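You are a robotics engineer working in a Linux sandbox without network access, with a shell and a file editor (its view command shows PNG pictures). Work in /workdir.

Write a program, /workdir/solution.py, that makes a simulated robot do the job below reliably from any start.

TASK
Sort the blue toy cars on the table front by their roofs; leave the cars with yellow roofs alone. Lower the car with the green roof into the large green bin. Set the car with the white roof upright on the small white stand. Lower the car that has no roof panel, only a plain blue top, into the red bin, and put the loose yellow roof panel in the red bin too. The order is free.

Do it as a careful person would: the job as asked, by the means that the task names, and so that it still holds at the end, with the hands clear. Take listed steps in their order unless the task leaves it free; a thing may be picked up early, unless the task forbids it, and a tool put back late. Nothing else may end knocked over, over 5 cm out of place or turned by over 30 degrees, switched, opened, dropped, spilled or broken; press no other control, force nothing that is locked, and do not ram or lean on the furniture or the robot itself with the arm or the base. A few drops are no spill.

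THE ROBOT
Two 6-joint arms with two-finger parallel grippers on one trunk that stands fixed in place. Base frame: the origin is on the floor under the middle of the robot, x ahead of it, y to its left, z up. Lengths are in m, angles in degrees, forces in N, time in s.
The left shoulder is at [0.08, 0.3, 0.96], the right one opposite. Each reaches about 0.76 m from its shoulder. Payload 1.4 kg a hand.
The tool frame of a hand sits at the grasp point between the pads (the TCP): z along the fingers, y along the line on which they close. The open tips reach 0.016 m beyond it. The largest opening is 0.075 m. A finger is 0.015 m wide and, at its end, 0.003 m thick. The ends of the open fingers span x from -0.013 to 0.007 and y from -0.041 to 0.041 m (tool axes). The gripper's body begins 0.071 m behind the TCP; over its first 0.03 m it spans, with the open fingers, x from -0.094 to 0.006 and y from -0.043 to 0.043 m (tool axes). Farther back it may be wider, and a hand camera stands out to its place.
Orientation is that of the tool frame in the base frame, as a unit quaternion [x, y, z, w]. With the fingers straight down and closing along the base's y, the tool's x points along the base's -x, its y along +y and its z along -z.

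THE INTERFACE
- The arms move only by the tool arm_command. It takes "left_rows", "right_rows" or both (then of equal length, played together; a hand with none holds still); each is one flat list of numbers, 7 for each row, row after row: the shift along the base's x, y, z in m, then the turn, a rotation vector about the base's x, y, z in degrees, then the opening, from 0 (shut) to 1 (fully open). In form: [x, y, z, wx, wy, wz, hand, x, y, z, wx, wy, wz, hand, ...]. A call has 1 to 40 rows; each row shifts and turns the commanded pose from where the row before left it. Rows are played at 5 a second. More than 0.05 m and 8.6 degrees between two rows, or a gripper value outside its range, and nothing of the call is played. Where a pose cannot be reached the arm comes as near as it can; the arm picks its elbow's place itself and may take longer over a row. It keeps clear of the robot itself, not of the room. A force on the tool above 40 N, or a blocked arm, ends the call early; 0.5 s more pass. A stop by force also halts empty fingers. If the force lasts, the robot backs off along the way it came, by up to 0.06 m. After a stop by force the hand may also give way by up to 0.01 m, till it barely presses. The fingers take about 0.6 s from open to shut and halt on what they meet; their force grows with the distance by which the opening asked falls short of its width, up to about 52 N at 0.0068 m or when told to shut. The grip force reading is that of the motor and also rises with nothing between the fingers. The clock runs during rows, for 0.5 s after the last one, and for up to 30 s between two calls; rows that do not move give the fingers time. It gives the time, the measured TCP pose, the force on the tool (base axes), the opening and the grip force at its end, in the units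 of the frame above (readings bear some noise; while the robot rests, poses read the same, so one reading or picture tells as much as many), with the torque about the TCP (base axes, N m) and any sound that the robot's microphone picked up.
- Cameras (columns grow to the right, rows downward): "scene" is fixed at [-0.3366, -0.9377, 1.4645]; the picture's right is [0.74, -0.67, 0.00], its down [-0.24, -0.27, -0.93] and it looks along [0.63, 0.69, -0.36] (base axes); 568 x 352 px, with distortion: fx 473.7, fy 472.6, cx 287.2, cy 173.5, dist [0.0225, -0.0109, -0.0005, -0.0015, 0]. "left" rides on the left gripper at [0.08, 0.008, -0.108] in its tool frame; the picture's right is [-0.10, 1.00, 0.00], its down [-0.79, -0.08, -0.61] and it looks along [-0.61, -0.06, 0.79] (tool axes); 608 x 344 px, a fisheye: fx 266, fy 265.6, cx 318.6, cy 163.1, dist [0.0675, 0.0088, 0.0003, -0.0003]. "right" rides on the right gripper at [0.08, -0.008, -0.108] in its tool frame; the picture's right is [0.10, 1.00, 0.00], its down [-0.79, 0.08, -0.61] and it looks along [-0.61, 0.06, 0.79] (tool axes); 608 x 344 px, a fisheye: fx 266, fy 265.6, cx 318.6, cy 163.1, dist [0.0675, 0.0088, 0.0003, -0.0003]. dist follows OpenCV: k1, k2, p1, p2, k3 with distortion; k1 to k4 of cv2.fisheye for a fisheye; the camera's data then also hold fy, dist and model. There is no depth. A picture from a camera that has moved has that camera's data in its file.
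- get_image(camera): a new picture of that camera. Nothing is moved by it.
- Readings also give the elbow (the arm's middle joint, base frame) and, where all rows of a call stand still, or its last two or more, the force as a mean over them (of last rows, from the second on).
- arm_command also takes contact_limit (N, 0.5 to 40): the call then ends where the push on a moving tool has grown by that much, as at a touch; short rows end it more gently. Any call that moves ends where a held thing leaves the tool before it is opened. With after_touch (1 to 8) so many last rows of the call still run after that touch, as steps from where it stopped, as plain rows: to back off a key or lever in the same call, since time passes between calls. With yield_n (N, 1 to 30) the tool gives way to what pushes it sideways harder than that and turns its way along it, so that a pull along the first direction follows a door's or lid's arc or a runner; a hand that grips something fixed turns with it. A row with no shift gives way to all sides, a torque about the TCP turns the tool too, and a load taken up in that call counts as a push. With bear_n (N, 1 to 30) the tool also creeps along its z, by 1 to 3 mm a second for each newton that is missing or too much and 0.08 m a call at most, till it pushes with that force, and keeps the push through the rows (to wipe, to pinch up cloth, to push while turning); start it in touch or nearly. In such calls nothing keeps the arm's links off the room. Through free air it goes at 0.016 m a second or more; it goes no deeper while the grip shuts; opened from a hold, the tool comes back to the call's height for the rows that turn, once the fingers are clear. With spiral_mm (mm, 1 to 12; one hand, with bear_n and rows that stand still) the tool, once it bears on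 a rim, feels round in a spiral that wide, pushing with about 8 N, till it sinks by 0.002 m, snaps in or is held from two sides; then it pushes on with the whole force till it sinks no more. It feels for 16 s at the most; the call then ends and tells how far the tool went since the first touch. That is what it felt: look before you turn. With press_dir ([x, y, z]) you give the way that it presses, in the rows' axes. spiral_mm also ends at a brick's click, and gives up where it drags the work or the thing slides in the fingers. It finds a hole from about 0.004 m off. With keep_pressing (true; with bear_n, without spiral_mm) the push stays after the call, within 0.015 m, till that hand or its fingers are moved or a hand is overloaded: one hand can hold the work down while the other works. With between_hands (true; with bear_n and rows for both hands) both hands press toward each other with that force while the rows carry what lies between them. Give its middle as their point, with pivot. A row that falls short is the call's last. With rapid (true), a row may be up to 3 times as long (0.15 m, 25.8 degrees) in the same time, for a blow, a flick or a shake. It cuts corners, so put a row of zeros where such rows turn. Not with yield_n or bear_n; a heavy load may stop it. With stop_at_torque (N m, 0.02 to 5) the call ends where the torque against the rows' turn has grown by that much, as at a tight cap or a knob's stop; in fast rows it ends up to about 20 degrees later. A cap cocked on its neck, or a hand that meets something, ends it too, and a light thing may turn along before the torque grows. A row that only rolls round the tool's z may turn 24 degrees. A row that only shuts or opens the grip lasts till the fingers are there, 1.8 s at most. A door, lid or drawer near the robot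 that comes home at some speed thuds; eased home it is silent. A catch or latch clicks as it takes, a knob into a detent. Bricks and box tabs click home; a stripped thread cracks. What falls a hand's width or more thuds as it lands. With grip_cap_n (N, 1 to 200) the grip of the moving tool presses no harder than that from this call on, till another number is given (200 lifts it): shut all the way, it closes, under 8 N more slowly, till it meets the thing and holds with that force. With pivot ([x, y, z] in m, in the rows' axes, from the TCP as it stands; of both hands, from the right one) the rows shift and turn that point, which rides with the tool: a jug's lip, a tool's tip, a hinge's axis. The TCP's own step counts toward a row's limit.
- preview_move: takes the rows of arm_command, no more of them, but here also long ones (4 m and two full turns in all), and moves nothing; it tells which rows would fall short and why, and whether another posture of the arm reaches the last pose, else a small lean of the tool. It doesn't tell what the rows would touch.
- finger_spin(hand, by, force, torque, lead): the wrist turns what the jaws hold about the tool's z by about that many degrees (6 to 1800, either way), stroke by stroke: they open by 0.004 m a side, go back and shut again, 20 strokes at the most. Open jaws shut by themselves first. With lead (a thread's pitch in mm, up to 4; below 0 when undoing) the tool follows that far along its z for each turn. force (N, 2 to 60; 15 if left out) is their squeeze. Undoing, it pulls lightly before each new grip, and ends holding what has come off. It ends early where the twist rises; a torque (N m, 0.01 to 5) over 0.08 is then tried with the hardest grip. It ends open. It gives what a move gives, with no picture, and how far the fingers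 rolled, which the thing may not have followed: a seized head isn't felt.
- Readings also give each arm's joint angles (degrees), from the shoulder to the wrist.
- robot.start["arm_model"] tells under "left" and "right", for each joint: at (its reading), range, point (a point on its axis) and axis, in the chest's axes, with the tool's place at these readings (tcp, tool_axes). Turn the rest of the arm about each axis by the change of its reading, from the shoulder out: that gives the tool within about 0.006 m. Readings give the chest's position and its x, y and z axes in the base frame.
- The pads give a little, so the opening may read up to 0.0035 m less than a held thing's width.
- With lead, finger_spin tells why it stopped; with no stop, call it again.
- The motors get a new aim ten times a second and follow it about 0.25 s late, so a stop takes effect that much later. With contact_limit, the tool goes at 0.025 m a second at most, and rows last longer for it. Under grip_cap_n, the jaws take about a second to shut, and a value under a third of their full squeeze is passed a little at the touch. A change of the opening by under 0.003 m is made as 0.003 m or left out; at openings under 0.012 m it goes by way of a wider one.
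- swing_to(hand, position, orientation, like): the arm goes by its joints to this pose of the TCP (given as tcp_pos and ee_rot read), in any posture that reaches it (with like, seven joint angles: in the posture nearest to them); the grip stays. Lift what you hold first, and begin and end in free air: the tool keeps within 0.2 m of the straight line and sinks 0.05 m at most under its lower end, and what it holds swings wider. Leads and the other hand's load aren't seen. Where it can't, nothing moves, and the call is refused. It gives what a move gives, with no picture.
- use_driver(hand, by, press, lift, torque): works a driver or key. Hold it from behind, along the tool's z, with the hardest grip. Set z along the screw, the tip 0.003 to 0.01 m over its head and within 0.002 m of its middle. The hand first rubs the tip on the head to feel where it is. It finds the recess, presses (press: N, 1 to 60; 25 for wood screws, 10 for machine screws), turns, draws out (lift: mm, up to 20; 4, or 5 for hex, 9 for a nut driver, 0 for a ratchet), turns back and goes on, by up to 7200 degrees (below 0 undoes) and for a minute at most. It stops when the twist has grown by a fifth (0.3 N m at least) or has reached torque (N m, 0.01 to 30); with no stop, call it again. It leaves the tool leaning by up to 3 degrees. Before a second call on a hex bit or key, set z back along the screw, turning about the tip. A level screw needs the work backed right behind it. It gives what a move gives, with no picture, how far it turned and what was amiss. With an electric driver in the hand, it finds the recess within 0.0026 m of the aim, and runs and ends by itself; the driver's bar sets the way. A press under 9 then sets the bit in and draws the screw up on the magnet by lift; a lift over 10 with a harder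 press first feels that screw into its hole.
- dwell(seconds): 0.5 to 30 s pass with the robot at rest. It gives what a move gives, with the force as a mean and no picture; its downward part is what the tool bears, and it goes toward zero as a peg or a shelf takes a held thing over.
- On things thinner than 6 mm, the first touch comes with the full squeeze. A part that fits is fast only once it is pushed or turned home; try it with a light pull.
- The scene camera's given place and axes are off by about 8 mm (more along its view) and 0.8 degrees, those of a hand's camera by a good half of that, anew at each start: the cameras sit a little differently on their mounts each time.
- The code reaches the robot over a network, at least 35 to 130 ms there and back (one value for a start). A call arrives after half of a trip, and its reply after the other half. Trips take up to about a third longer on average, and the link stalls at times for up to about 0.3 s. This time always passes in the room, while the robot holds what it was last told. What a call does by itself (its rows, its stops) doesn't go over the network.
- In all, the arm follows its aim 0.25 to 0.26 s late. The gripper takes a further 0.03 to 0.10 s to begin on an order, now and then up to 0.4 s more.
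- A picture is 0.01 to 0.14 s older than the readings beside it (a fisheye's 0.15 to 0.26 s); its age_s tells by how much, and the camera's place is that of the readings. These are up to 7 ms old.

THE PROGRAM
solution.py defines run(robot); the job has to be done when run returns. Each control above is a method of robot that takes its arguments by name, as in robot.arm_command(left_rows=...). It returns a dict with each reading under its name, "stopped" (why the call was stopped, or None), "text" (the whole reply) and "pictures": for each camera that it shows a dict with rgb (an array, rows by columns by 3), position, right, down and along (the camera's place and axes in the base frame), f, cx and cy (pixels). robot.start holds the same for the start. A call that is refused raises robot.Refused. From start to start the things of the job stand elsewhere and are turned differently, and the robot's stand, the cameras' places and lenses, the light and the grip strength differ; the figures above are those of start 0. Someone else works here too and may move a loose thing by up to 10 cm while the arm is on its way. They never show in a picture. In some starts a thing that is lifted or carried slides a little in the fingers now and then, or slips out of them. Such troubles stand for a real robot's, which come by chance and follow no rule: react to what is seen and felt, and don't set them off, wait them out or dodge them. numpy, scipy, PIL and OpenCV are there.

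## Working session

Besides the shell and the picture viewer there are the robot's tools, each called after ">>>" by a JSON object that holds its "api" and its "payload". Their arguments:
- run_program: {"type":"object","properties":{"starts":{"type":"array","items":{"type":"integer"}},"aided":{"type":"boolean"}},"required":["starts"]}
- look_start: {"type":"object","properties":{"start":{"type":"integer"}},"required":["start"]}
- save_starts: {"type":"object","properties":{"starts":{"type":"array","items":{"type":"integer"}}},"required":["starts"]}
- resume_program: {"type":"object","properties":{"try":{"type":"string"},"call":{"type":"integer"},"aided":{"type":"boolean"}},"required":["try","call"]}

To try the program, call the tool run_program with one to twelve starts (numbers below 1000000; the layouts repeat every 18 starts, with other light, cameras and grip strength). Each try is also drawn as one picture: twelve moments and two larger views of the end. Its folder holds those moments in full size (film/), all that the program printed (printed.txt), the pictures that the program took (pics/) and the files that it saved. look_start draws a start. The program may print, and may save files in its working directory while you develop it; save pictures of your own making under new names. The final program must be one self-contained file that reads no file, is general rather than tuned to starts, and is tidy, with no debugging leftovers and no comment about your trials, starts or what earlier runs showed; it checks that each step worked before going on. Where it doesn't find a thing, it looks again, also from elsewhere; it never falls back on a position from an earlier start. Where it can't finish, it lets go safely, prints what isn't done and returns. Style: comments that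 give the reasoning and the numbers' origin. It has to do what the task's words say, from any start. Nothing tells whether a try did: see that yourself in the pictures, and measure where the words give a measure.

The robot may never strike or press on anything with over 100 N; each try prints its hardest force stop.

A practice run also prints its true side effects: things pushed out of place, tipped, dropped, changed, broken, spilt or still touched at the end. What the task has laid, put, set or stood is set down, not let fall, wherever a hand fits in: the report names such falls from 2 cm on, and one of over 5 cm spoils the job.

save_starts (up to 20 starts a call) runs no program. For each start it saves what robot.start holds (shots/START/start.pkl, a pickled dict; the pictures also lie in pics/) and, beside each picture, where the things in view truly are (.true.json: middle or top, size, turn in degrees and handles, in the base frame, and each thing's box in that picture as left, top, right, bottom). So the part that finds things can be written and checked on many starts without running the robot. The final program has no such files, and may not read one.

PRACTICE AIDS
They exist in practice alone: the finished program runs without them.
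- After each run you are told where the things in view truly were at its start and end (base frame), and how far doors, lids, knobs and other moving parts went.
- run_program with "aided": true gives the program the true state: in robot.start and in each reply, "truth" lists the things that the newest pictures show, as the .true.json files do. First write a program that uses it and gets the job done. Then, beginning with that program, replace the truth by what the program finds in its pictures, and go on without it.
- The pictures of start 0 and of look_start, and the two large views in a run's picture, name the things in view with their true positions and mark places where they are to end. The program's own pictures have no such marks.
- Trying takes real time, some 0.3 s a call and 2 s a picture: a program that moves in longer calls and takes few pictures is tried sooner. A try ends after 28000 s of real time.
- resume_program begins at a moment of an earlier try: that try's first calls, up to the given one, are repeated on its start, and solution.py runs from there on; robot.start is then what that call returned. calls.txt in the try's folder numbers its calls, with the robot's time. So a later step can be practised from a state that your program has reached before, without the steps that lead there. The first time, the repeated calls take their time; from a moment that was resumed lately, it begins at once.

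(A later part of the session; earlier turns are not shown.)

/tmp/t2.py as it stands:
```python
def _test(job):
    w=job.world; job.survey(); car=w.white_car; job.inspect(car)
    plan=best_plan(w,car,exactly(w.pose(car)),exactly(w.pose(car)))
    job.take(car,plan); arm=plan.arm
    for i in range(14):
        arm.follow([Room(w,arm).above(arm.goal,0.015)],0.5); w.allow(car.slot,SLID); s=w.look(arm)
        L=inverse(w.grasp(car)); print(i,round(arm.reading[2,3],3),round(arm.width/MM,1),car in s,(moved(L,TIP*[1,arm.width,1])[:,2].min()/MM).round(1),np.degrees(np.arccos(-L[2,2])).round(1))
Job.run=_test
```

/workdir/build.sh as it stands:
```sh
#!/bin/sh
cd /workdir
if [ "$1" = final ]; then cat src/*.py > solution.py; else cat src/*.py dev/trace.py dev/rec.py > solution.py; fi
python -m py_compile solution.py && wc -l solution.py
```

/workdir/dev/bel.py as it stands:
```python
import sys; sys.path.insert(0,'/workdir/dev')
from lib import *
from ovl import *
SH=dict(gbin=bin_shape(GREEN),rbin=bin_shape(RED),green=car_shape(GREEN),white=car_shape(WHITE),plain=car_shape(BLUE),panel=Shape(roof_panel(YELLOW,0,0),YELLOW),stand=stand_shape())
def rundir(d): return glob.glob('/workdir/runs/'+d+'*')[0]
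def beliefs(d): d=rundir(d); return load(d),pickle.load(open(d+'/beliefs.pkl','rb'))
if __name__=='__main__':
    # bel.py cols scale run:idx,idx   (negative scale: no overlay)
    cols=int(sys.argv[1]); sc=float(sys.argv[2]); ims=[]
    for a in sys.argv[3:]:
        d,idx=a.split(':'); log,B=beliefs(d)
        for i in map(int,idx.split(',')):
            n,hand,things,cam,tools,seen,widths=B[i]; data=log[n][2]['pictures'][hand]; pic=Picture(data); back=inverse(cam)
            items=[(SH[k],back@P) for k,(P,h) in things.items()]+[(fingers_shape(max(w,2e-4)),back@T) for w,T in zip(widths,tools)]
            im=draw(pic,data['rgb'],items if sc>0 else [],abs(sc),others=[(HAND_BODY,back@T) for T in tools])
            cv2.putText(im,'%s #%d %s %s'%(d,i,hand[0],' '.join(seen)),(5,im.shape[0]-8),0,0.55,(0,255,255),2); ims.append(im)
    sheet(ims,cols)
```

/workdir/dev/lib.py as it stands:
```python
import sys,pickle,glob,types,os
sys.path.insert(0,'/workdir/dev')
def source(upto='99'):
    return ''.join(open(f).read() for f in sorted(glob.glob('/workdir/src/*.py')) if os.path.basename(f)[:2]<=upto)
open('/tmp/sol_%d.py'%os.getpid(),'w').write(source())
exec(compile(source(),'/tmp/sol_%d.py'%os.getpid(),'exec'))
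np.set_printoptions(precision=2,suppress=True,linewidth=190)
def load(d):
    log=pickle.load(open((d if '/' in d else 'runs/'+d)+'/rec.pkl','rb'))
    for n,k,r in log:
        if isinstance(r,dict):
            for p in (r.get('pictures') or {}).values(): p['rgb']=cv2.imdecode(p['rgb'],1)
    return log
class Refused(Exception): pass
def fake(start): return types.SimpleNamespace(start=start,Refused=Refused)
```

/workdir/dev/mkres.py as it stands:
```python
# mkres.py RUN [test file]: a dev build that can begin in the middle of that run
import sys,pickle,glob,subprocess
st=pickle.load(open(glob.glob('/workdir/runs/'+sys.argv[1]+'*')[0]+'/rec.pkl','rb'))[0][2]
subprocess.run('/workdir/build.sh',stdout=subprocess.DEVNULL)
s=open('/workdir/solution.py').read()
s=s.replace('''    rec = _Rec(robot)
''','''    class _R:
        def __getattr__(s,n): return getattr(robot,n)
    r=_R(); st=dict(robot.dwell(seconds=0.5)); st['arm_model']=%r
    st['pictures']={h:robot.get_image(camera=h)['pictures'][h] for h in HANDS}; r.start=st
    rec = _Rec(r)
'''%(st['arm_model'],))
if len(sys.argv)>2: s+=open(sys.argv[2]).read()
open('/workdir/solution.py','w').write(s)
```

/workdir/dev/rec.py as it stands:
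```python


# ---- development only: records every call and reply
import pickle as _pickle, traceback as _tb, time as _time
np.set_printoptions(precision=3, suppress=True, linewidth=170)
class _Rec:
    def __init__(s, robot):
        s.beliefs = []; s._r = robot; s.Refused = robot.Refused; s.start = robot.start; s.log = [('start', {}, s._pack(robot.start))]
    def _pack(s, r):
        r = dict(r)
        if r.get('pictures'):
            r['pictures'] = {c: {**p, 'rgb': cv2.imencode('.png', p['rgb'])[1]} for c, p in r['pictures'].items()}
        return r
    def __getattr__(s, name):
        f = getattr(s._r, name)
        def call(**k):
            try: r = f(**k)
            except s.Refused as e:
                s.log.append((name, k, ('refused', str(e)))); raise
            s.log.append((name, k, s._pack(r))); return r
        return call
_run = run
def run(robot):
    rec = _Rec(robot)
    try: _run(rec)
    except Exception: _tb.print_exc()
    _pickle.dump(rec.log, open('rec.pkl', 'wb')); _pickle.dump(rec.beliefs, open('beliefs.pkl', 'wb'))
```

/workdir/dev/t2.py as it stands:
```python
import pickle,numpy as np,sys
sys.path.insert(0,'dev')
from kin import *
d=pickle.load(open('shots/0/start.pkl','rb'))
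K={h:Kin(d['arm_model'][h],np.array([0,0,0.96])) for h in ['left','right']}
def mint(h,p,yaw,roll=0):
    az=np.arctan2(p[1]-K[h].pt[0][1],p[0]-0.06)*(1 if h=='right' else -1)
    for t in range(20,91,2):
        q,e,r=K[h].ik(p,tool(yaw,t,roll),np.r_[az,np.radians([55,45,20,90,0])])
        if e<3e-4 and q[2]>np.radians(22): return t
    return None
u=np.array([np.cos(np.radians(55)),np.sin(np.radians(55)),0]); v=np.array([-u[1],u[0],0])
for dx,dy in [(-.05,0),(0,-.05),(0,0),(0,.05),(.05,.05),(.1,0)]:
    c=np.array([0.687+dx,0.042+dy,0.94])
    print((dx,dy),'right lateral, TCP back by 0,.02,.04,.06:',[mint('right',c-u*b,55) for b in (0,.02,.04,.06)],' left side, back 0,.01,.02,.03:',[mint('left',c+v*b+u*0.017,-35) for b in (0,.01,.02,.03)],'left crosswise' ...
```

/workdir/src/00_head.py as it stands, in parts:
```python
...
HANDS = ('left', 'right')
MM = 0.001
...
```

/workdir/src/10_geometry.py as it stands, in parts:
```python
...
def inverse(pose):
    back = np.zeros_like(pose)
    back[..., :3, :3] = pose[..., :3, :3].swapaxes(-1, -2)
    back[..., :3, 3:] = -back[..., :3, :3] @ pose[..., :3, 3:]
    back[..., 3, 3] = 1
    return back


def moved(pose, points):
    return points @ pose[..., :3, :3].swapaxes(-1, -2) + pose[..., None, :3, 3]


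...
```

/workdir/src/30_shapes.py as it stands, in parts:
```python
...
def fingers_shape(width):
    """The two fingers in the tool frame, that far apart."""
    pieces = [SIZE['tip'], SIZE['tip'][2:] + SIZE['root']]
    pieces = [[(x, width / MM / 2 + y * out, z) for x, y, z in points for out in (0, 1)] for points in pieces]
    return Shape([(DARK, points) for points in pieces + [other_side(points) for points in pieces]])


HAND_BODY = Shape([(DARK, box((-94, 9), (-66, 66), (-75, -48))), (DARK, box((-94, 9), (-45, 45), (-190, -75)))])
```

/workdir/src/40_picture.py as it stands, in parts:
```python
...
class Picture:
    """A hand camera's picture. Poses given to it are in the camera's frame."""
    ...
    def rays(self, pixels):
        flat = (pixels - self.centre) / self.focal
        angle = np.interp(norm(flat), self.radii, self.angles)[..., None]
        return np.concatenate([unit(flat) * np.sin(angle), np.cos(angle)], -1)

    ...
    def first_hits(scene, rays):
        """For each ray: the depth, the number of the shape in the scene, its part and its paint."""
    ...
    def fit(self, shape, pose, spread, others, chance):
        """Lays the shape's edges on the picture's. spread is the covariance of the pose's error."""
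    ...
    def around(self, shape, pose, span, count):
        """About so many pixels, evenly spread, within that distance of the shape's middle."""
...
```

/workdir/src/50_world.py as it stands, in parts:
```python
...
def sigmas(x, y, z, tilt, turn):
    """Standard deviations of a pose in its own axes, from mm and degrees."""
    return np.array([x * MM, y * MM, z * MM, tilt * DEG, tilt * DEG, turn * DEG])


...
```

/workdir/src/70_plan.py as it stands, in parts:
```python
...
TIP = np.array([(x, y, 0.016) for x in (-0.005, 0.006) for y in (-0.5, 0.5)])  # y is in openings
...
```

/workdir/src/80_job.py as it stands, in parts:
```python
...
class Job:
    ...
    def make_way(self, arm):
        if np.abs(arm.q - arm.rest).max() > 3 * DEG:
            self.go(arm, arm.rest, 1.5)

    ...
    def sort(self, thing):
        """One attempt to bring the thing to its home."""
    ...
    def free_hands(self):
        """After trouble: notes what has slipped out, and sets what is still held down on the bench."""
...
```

```bash
cd /workdir && export OMP_NUM_THREADS=1 && cat >> /tmp/t2.py <<'E'
def _test2(job):
    try: _test(job)
    except Trouble as t: print(t)
    for i in range(3):
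        try:
            job.free_hands(); job.sort(job.world.white_car); break
        except Trouble as t: print(t)
    for arm in job.world.arms: job.make_way(arm)
Job.run=_test2
E
python dev/mkres.py 015_start4 /tmp/t2.py
```

```text
(no output)
```

>>> {"api": "resume_program", "payload": {"try": "015_start4", "call": 165, "aided": true}}

```text
start 4: the program ran to its end; ended at 600 s after 192 calls; force stops 0; side effects: none; picture: runs/019_start4/film.png
truly, at the start (base frame, m): toy car middle [0.475, -0.095, 0.885], turned -90.0 degrees; good parts bin middle [0.505, -0.25, 0.912], turned -90.0 degrees; toy car middle [0.475, -0.42, 0.885], turned -90.0 degrees; car stand top [0.687, 0.042, 0.888], turned -35.0 degrees; toy car middle [0.481, 0.142, 0.885], turned 5.0 degrees; reject bin middle [0.474, 0.431, 0.912], turned 1.0 degrees; car roof middle [0.488, 0.06, 0.853], turned -90.0 degrees; rear right wheel middle [0.44, 0.189, 0.867], turned to 0.4 degrees (shut 0.0, open 360.0); front left wheel middle [0.426, -0.457, 0.867], turned to 0.0 degrees (shut 0.0, open 360.0); car roof middle [0.492, -0.42, 0.911], turned -90.0 degrees; front right wheel middle [0.449, 0.089, 0.867], turned to 0.4 degrees (shut 0.0, open 360.0); rear left wheel middle [0.526, -0.457, 0.867], turned to 0.0 degrees (shut 0.0, open 360.0); car roof middle [0.532, 0.611, 0.933], turned -90.0 degrees; toy car middle [0.519, 0.612, 0.904], turned -90.0 degrees; rear left wheel middle [0.572, 0.574, 0.894], turned to 0.1 degrees (shut 0.0, open 360.0); front left wheel middle [0.426, -0.132, 0.867], turned to 0.0 degrees (shut 0.0, open 360.0)
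truly, at the end (base frame, m): toy car middle [0.544, -0.24, 0.889], turned -81.0 degrees; good parts bin middle [0.517, -0.249, 0.912], turned -90.0 degrees; toy car middle [0.543, -0.245, 0.946], turned -99.0 degrees; car stand top [0.687, 0.042, 0.888], turned -35.0 degrees; toy car middle [0.483, 0.417, 0.889], turned 9.0 degrees; reject bin middle [0.475, 0.431, 0.912], turned 1.0 degrees; front left wheel middle [0.491, -0.273, 0.923], turned to 16.3 degrees (shut 0.0, open 360.0); front right wheel middle [0.454, 0.363, 0.871], turned to 79.9 degrees (shut 0.0, open 360.0); bonnet screw middle [0.488, 0.385, 0.897], turned 9.0 degrees; roof screw middle [0.479, 0.441, 0.916], turned 9.0 degrees; car roof middle [0.557, -0.248, 0.975], turned -99.0 degrees; rear right wheel middle [0.439, 0.462, 0.871], turned to 18.6 degrees (shut 0.0, open 360.0); rear left wheel middle [0.589, -0.289, 0.932], turned to -2.4 degrees (shut 0.0, open 360.0)
truly, parts that move: rear right wheel turns from 0 (shut) to 360 (open) degrees: 0.4 at the start, -28.6 to 18.6 on the way, 18.6 at the end; front left wheel turns from 0 (shut) to 360 (open) degrees: 0 at the start, 0 to 0 on the way, 0 at the end; front right wheel turns from 0 (shut) to 360 (open) degrees: 0.4 at the start, -67.9 to 79.9 on the way, 79.9 at the end; rear left wheel turns from 0 (shut) to 360 (open) degrees: 0 at the start, 0 to 0 on the way, 0 at the end; rear left wheel turns from 0 (shut) to 360 (open) degrees: 0.1 at the start, 0.1 to 0.1 on the way, 0.1 at the end; front left wheel turns from 0 (shut) to 360 (open) degrees: 0 at the start, 0 to 0 on the way, 0 at the end; front left wheel turns from 0 (shut) to 360 (open) degrees: 25.8 at the start, 25.8 to 25.8 on the way, 25.8 at the end; rear left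 wheel turns from 0 (shut) to 360 (open) degrees: 19.4 at the start, 19.4 to 19.4 on the way, 19.4 at the end
0 0.962 55.5 True 50.1 31.8
1 0.978 55.5 True 50.2 32.0
2 0.992 55.5 True 50.1 32.1
3 1.009 55.5 True 50.0 31.9
4 1.024 55.5 True 50.1 32.1
5 1.039 55.5 True 50.0 31.8
6 1.054 55.5 True 49.8 31.8
7 1.069 55.5 True 49.8 31.8
8 1.084 55.5 True 50.0 31.9
9 1.1 55.5 True 50.0 32.0
10 1.116 55.5 True 50.1 32.2
11 1.132 55.5 True 50.0 32.4
12 1.147 55.5 True 50.0 32.2
13 1.161 55.5 True 50.2 32.2
the car with the white roof was not found
the car with the white roof was not found
the car with the white roof was not found
```

```bash
cd /workdir && export OMP_NUM_THREADS=1 && grep -n -B3 "TROUBLE" runs/015_start1/trace.txt | cut -c1-100 | head -24; grep plan runs/015_start1/trace.txt | head -8;  grep -A9 "look#45 " runs/015_start6/trace.txt | cut -c1-90; grep -B3 TROUBLE runs/015_start9/trace.txt| cut -c1-90
```

```text
47-  look#34 call 98 l tcp [0.73  0.332 1.016] w 55.2 rbin panel stand
48-  look#35 call 99 r tcp [ 0.417 -0.039  1.106] w 74.9 gbin plain rbin green
49-  look#36 call 103 l tcp [0.718 0.377 0.897] w 55.2 rbin
50:TROUBLE the loose yellow roof panel is not in the hand as it should be
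--
63-  look#44 call 135 l tcp [0.743 0.347 1.016] w 43.7 rbin panel
64-  look#45 call 136 r tcp [ 0.438 -0.038  1.122] w 74.9 gbin rbin plain green
65-  look#46 call 139 l tcp [0.725 0.371 0.901] w 43.7 rbin
66:TROUBLE the loose yellow roof panel is not in the hand as it should be
--
92-  look#64 call 202 l tcp [0.583 0.325 1.034] w 43.7 rbin panel stand
93-  look#65 call 203 r tcp [ 0.269 -0.303  1.131] w 74.9 gbin white plain
94-  look#66 call 205 l tcp [0.585 0.325 0.914] w 43.7 rbin
95:TROUBLE the loose yellow roof panel is not in the hand as it should be
--
104-TAKE panel
105-  look#72 call 227 l tcp [0.582 0.045 0.915] w 74.9 gbin plain rbin stand panel
106-  look#73 call 234 l tcp [0.579 0.046 0.873] w 74.9 plain gbin rbin panel
107:TROUBLE the fingers missed the loose yellow roof panel
--
119-  look#80 call 262 l tcp [0.674 0.411 1.073] w 57.6 rbin plain panel
120-  look#81 call 263 r tcp [ 0.268 -0.302  1.133] w 74.9 gbin white
121-  look#82 call 266 l tcp [0.676 0.41  0.951] w 57.4 rbin
122:TROUBLE the car with no roof panel is not in the hand as it should be
plan green right cost 30 width 57 lean 35  -> 
plan plain left cost 34 width 52 lean 61 bench -> 
plan plain right cost 5 width 52 lean 59  -> bench
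plan panel left cost 149 width 57 lean 42  -> 
plan panel left cost 181 width 57 lean 44 bench -> 
plan panel left cost 11 width 57 lean 39  -> bench
plan panel left cost 147 width 45 lean 29  -> 
plan panel left cost 150 width 45 lean 46 bench -> 
  look#45 call 116 r tcp [ 0.272 -0.302  1.134] w 67.6 gbin green stand
  look#46 call 119 l tcp [0.495 0.359 0.948] w 50.6 rbin plain gbin
  look#47 call 120 r tcp [ 0.272 -0.301  1.135] w 67.6 gbin green stand
  look#48 call 123 l tcp [0.496 0.359 0.926] w 50.6 rbin gbin
  look#49 call 126 l tcp [0.496 0.358 0.961] w 62.8 rbin gbin
  look#50 call 128 l tcp [0.423 0.345 1.037] w 62.8 rbin stand
  look#51 call 130 l tcp [0.419 0.344 1.037] w 62.8 rbin gbin stand
  look#52 call 132 l tcp [0.418 0.344 1.038] w 62.8 rbin gbin stand
  look#53 call 135 r tcp [0.429 0.235 1.   ] w 67.6 rbin
  look#54 call 138 l tcp [0.355 0.314 1.011] w 62.8 rbin gbin stand
  look#44 call 119 l tcp [0.475 0.372 1.075] w 50.4 rbin plain
  look#45 call 120 r tcp [ 0.272 -0.301  1.131] w 67.9 gbin green stand
  look#46 call 123 l tcp [0.474 0.364 0.953] w 50.4 rbin
TROUBLE the car with no roof panel is not in the hand as it should be
```

```bash
cd /workdir && export OMP_NUM_THREADS=1 && python dev/bel.py 3 0.85 015_start1:36,46,82 015_start6:46,48,49,50,53 015_start9:46
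```

```text
(no output)
```

View /workdir/v/a.png

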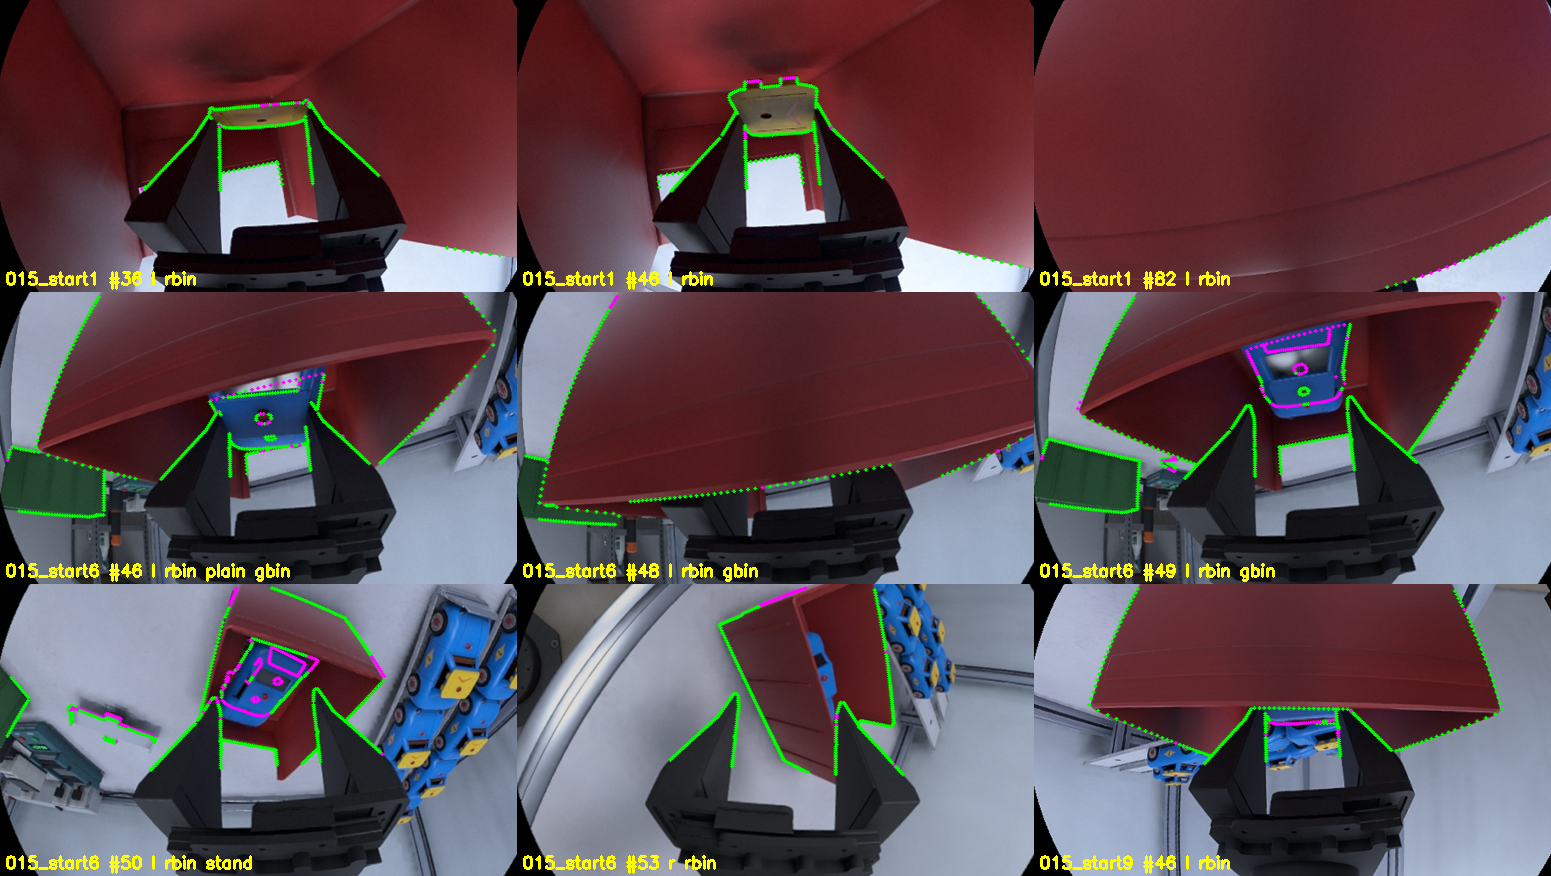

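```bash
cd /workdir && export OMP_NUM_THREADS=1 && cat > dev/t5.py <<'E'
import sys; sys.path.insert(0,'/workdir/dev')
from bel import *
rng=np.random.default_rng(0)
def ctx(d,i,k):
    log,B=beliefs(d); n,hand,things,cam,tools,seen,widths=B[i]; pic=Picture(log[n][2]['pictures'][hand]); back=inverse(cam)
    oth=[(SH[j],back@P) for j,(P,h) in things.items() if j!=k]+[(fingers_shape(max(w,2e-4)),back@T) for w,T in zip(widths,tools)]+[(HAND_BODY,back@T) for T in tools]
    return pic,back@things[k][0],oth,back@tools[HANDS.index(hand)],widths[HANDS.index(hand)]
if __name__=='__main__':
  for d,I in (('015_start4',[44,45,46,48,50]),('014_start14',[22,23,24]),('015_start7',[55,56,58]),('015_start9',[53,54,55]),('015_start5',[22,23])):
    for i in I:
        pic,P,oth,T,w=ctx(d,i,'plain'); f=pic.fit(SH['plain'],P,np.diag(sigmas(5,5,5,5,5)**2),oth,rng)
        if f is None: continue
        L=inverse(f.pose)@T; tips=moved(L,TIP*[1,w,1])/MM
        print(d,i,'%.2f'%f.agreement,'tips z',tips[:,2].round(1),'x %.1f'%tips[:,0].mean(),'lean %.1f'%np.degrees(np.arctan2(L[0,2],-L[2,2])),'w %.1f'%(w/MM))
  for d,i in (('015_start1',36),('015_start1',46),('015_start1',66),('014_start14',36),('015_start1',34)):
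    pic,P,oth,T,w=ctx(d,i,'panel'); px=pic.around(SH['panel'],P,0.04,2500); _,wh,_,_=pic.first_hits([(SH['panel'],P)]+oth,pic.rays(px))
    hsv=cv2.cvtColor(pic.rgb+6,cv2.COLOR_RGB2HSV)[px[:,1],px[:,0]]; hsv[:,0]=(hsv[:,0]+180)%360-180
    print(d,i,'panel',np.percentile(hsv[wh==0],[10,50,90],axis=0).T.round(2).tolist(),'bin hue',np.percentile(hsv[wh>0,0],[10,50,90,99]).round())
E
python dev/t5.py
```

```text
015_start4 44 0.95 tips z [66.6 65.5 61.7 60.6] x -15.0 lean 26.4 w 74.9
015_start4 45 0.93 tips z [58.5 57.5 53.4 52.4] x -15.1 lean 27.5 w 50.5
015_start4 46 0.94 tips z [59.6 59.1 53.9 53.5] x -14.4 lean 30.9 w 50.5
015_start4 48 0.96 tips z [62.7 62.7 56.7 56.7] x -15.4 lean 33.2 w 50.5
015_start4 50 0.96 tips z [65.2 65.6 59.9 60.3] x -16.2 lean 28.6 w 50.2
014_start14 22 0.93 tips z [54.8 55.1 49.3 49.6] x -16.3 lean 29.9 w 50.7
014_start14 23 0.93 tips z [58.7 58.7 52.7 52.6] x -16.2 lean 33.5 w 50.4
014_start14 24 0.92 tips z [59.1 59.1 53.  53. ] x -16.7 lean 33.7 w 50.4
015_start7 55 0.96 tips z [54.3 53.9 50.7 50.3] x -11.5 lean 19.0 w 50.7
015_start7 56 0.93 tips z [56.7 56.6 52.8 52.6] x -11.0 lean 20.9 w 50.3
015_start7 58 0.96 tips z [56.8 57.  53.  53.2] x -11.4 lean 20.7 w 50.3
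015_start9 53 0.90 tips z [51.5 52.9 49.6 51. ] x -13.3 lean 10.2 w 50.4
015_start9 54 0.76 tips z [48.9 49.9 47.7 48.6] x -11.5 lean 6.4 w 50.4
015_start9 55 0.71 tips z [161.6 167.8 155.4 161.6] x -404.8 lean 34.4 w 67.9
015_start5 22 0.91 tips z [58.2 58.4 53.  53.1] x -13.6 lean 28.5 w 50.4
015_start5 23 0.93 tips z [59.9 60.  54.2 54.3] x -13.4 lean 31.5 w 50.4
015_start1 36 panel [[28.64, 35.62, 38.22], [0.47, 0.59, 0.66], [87.36, 115.59, 149.04]] bin hue [-2.  0.  3. 28.]
015_start1 46 panel [[28.26, 40.12, 43.6], [0.28, 0.43, 0.57], [83.11, 102.56, 154.06]] bin hue [-4.  0.  6. 30.]Traceback (most recent call last):
  File "/workdir/dev/t5.py", line 18, in <module>
    print(d,i,'panel',np.percentile(hsv[wh==0],[10,50,90],axis=0).T.round(2).tolist(),'bin hue',np.percentile(hsv[wh>0,0],[10,50,90,99]).round())
                      ~~~~~~~~~~~~~^^^^^^^^^^^^^^^^^^^^^^^^^^^^^^
    return _quantile_unchecked(
        a, q, axis, out, overwrite_input, method, keepdims, weights)
    return _ureduce(a,
                    func=_quantile_ureduce_func,
    ...<5 lines>...
                    overwrite_input=overwrite_input,
                    method=method)
    r = func(a, **kwargs)
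    result = _quantile(arr,
                       quantiles=q,
    ...<2 lines>...
                       out=out,
                       weights=wgt)
    slices_having_nans = np.isnan(arr[-1, ...])
                                  ~~~^^^^^^^^^
IndexError: index -1 is out of bounds for axis 0 with size 0
```

```bash
cd /workdir && wc -l src/* && cat build.sh && cat src/00_head* src/10_geometry* src/20_arm*
```

```text
   15 src/00_head.py
   97 src/10_geometry.py
  124 src/20_arm.py
  179 src/30_shapes.py
  205 src/40_picture.py
  363 src/50_world.py
  145 src/60_room.py
  163 src/70_plan.py
  261 src/80_job.py
 1552 total
#!/bin/sh
cd /workdir
if [ "$1" = final ]; then cat src/*.py > solution.py; else cat src/*.py dev/trace.py dev/rec.py > solution.py; fi
python -m py_compile solution.py && wc -l solution.py
"""Sorts the toy cars on the bench by their roofs."""
import cv2
import numpy as np
from scipy.ndimage import map_coordinates
from scipy.spatial import ConvexHull
from scipy.spatial.transform import Rotation

HANDS = ('left', 'right')
MM = 0.001
DEG = np.pi / 180
BENCH = 0.85  # height of the bench top, the level that everything is referred to


class Trouble(Exception):
    """A step could not be done; the text says why."""


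# ---------------------------------------------------------------- geometry
# Poses are 4 x 4 matrices. All helpers also take whole arrays of them.

def norm(v):
    return np.sqrt(np.einsum('...i,...i->...', v, v))


def unit(v):
    return v / (norm(v)[..., None] + 1e-12)


def pose_of(step):
    """The pose with this shift (first three numbers) and rotation vector (last three)."""
    step = np.asarray(step, float)
    pose = np.zeros(step.shape[:-1] + (4, 4))
    turn = Rotation.from_rotvec(step[..., 3:].reshape(-1, 3)).as_matrix()
    pose[..., :3, :3] = turn.reshape(step.shape[:-1] + (3, 3))
    pose[..., :3, 3] = step[..., :3]
    pose[..., 3, 3] = 1
    return pose


def step_of(pose):
    """The inverse of pose_of."""
    turn = Rotation.from_matrix(pose[..., :3, :3].reshape(-1, 3, 3)).as_rotvec()
    return np.concatenate([pose[..., :3, 3], turn.reshape(pose.shape[:-2] + (3,))], -1)


def pose_from(position, axes):
    pose = np.eye(4)
    pose[:3, :3] = Rotation.from_matrix(np.transpose(axes)).as_matrix()
    pose[:3, 3] = position
    return pose


def upright(x, y, z, heading):
    x, y, z, heading = np.broadcast_arrays(x, y, z, heading)
    return pose_of(np.stack([x, y, z, 0 * x, 0 * x, heading], -1))


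def leaning(x, y, z, heading, lean):
    """A hand with its fingers down, then leant so that they point toward the heading."""
    lean = np.asarray(lean, float)[..., None]
    return upright(x, y, z, heading) @ pose_of((np.pi - lean) * [0, 0, 0, 0, 1, 0])


def heading_of(pose):
    return np.arctan2(pose[..., 1, 0], pose[..., 0, 0])


def inverse(pose):
    back = np.zeros_like(pose)
    back[..., :3, :3] = pose[..., :3, :3].swapaxes(-1, -2)
    back[..., :3, 3:] = -back[..., :3, :3] @ pose[..., :3, 3:]
    back[..., 3, 3] = 1
    return back


def moved(pose, points):
    return points @ pose[..., :3, :3].swapaxes(-1, -2) + pose[..., None, :3, 3]


def gap(goal, pose):
    """Shift and turn, in the base's axes, that lead from the pose to the goal."""
    change = goal @ inverse(pose)
    change[..., :3, 3] = goal[..., :3, 3] - pose[..., :3, 3]
    return step_of(change)


def over(value):
    return np.maximum(value, 0)


def joined(*terms):
    """Misfits of many kinds as one vector. The first term has the full number of axes."""
    return np.concatenate([t if t.ndim == terms[0].ndim else t[..., None] for t in terms], -1)


def minimise(misfit, x, rounds, longest=0.25):
    """Levenberg-Marquardt on each row of x at once. Returns the rows and their squared misfits."""
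    x = np.array(x, float)
    eye, nudge = np.eye(x.shape[1]), 2e-4
    damping = np.full(len(x), 10.0)
    now = misfit(x[:, None])[:, 0]
    for _ in range(rounds):
        slope = (misfit(x[:, None] + nudge * eye) - now[:, None]) / nudge
        step = -np.linalg.solve(slope @ slope.swapaxes(1, 2) + damping[:, None, None] * eye,
                                slope @ now[..., None])[..., 0]
        step *= np.minimum(1, longest / (np.abs(step).max(1, keepdims=True) + 1e-12))
        trial = misfit((x + step)[:, None])[:, 0]
        better = norm(trial) < norm(now)
        x[better] += step[better]
        now[better] = trial[better]
        damping = np.where(better, damping / 3, damping * 8)
    return x, norm(now) ** 2


# ---------------------------------------------------------------- the arms

JOINTS = [0, 1, 3, 4, 5, 6]  # the third of the seven listed joints does not move
STIFFNESS = np.array([80, 80, 80, 10, 10, 10.0])  # N m/rad, from the sag under a load
# By so much a joint trails its command through friction; the shoulder's grows with the reach (per m).
DEAD_BAND = np.array([0.2, 0.0, 0.25, 0.35, 0.25, 0.25]) * DEG
SHOULDER_BAND = np.array([0, 1.2, 0, 0, 0, 0]) * DEG
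STRAIGHT_ELBOW = 14 * DEG  # the elbow's reading with the arm stretched
LEVER = np.array([1, 1, 1, 0.15, 0.15, 0.15])  # a turn counts as the shift it gives at 0.15 m


class Arm:
    """One arm's kinematics, and its motion along paths of joint angles."""

    def __init__(self, robot, hand):
        self.robot, self.hand = robot, hand
        start = robot.start
        model = start['arm_model'][hand]
        chest = pose_from(start['chest position'], start['chest axes'])
        self.home = np.array(model['at'])[JOINTS] * DEG
        self.limits = np.array(model['range'])[JOINTS].T * DEG
        self.limits[0, 2] = STRAIGHT_ELBOW
        self.points = moved(chest, np.array(model['point'])[JOINTS])
        self.axes = unit(np.array(model['axis'])[JOINTS] @ chest[:3, :3].T)
        self.home_tool = chest @ pose_from(model['tcp'], model['tool_axes'])
        self.twists = np.zeros((6, 4, 4))
        self.twists[:, :3, :3] = np.cross(np.eye(3), self.axes[:, None])
        self.twists[:, :3, 3] = np.cross(self.points, self.axes)

        self.read(start)
        picture = start['pictures'][hand]
        self.mount = inverse(self.reading) @ pose_from(
            picture['position'], [picture['right'], picture['down'], picture['along']])
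        self.aim = self.reading  # the commanded pose, from which the next row starts
        self.goal = self.q  # the joint angles last asked for
        self.side = np.zeros(6)  # which way each joint last moved
        self.trim = np.zeros(6)  # what the last corrections added to the command
        self.opening = 1.0
        self.weight, self.weight_at = 0.0, np.zeros(3)  # the load, and where in the tool it acts

    def links(self, q):
        """How each link has been displaced from the model's posture at these joint angles."""
        turn = (q - self.home)[..., None, None]
        links = np.eye(4) + np.sin(turn) * self.twists + (1 - np.cos(turn)) * (self.twists @ self.twists)
        for joint in range(1, 6):
            links[..., joint, :, :] = links[..., joint - 1, :, :] @ links[..., joint, :, :]
        return links

    def tool(self, q):
        return self.links(q)[..., 5, :, :] @ self.home_tool

    def strain(self, q):
        """A misfit that sets in 12 degrees before a joint's limit and is steep in the last 4."""
        spare = np.minimum(q - self.limits[0], self.limits[1] - q)
        return over(12 * DEG - spare) / (4 * DEG) + over(4 * DEG - spare) / (0.3 * DEG)

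    def read(self, reply):
        """Takes the readings over. The tool's pose is read finer than the joints, so it refines them."""
        axes = Rotation.from_quat(reply[self.hand + '_ee_rot']).as_matrix().T
        self.reading = pose_from(reply[self.hand + '_tcp_pos'], axes)
        self.width = reply[self.hand + '_gripper_width']
        rough = np.array(reply[self.hand + '_joint angles'])[JOINTS] * DEG
        self.q = minimise(lambda q: np.concatenate(
            [gap(self.reading, self.tool(q)) * LEVER / (0.15 * MM), (q - rough) / (0.3 * DEG)], -1),
            [rough], 2)[0][0]

    def aim_for(self, q):
        """The command that brings the soft joints to rest at q, against friction and the load."""
        links = self.links(q)
        centre = moved(links[5] @ self.home_tool, self.weight_at[None])
        axes = (links[:, :3, :3] @ self.axes[..., None])[..., 0]
        points = moved(links, self.points[:, None])[:, 0]
        torque = (np.cross(centre - points, [0, 0, self.weight]) * axes).sum(1)
        band = DEAD_BAND + SHOULDER_BAND * norm((centre[0] - points[1])[:2])
        return self.tool(np.clip(q + self.side * band + self.trim + torque / STIFFNESS, *self.limits))

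    def play(self, aims, **options):
        """Sends the poses as rows, cut to the 0.05 m and 8.6 degrees that a row may have."""
        rows = []
        for aim in aims:
            step = gap(aim, self.aim)
            parts = 1 + int(max(norm(step[:3]) / 0.045, norm(step[3:]) / (8 * DEG)))
            rows += [[*step[:3] / parts, *step[3:] / DEG / parts, self.opening]] * parts
            self.aim = aim
        for first in range(0, len(rows), 40):
            flat = np.ravel(rows[first:first + 40]).tolist()
            reply = self.robot.arm_command(**{self.hand + '_rows': flat}, **options)
            self.read(reply)
            if reply['stopped']:  # the commanded pose is now the measured one
                self.aim, self.goal, self.side, self.trim = self.reading, self.q, np.zeros(6), np.zeros(6)
                raise Trouble(f"the {self.hand} arm was stopped: {reply['stopped']}")

    def follow(self, path, pace=1.0):
        """Goes through the postures, at about 0.12 m/s and 25 degrees/s times the pace."""
        aims, last = [], self.q
        for corner in path:
            shift = norm(gap(self.tool(corner), self.tool(last))[:3])
            parts = 1 + int(max(shift / 0.025, np.abs(corner - last).max() / (5 * DEG)) / pace)
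            side = np.where(np.abs(corner - last) > 0.15 * DEG, np.sign(corner - last), self.side)
            # A correction holds near where it was made, and only until its joint turns back.
            self.trim *= (side == self.side) * np.exp(-np.abs(corner - last).max() / (15 * DEG))
            self.side = side
            aims += [self.aim_for(q) for q in np.linspace(last, corner, parts + 1)[1:]]
            last = corner
        self.goal = last
        self.play(aims + aims[-1:])

    def settle(self, within=1.3 * MM, tries=6):
        """Corrects what friction has left of the way to the goal. For free air only."""
        goal, scale = self.tool(self.goal), np.array([1, 1, 1, 0.05, 0.05, 0.05])
        reluctance = np.array([1, 5, 1, 1, 1, 1]) / DEG  # the shoulder sticks, so the others do the work
        for _ in range(tries):
            if norm(gap(goal, self.reading) * scale) < within:
                break
            better = minimise(lambda q: np.concatenate(
                [gap(goal, self.tool(q)) * scale / (0.5 * MM), (q - self.q) * reluctance], -1), [self.q], 3)[0][0]
            self.trim = np.clip(self.trim + 0.85 * (better - self.q), -1.5 * DEG, 1.5 * DEG)
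            self.play([self.aim_for(self.goal)])

    def grip(self, opening):
        self.opening = opening
        self.play([self.aim] * 4)
```

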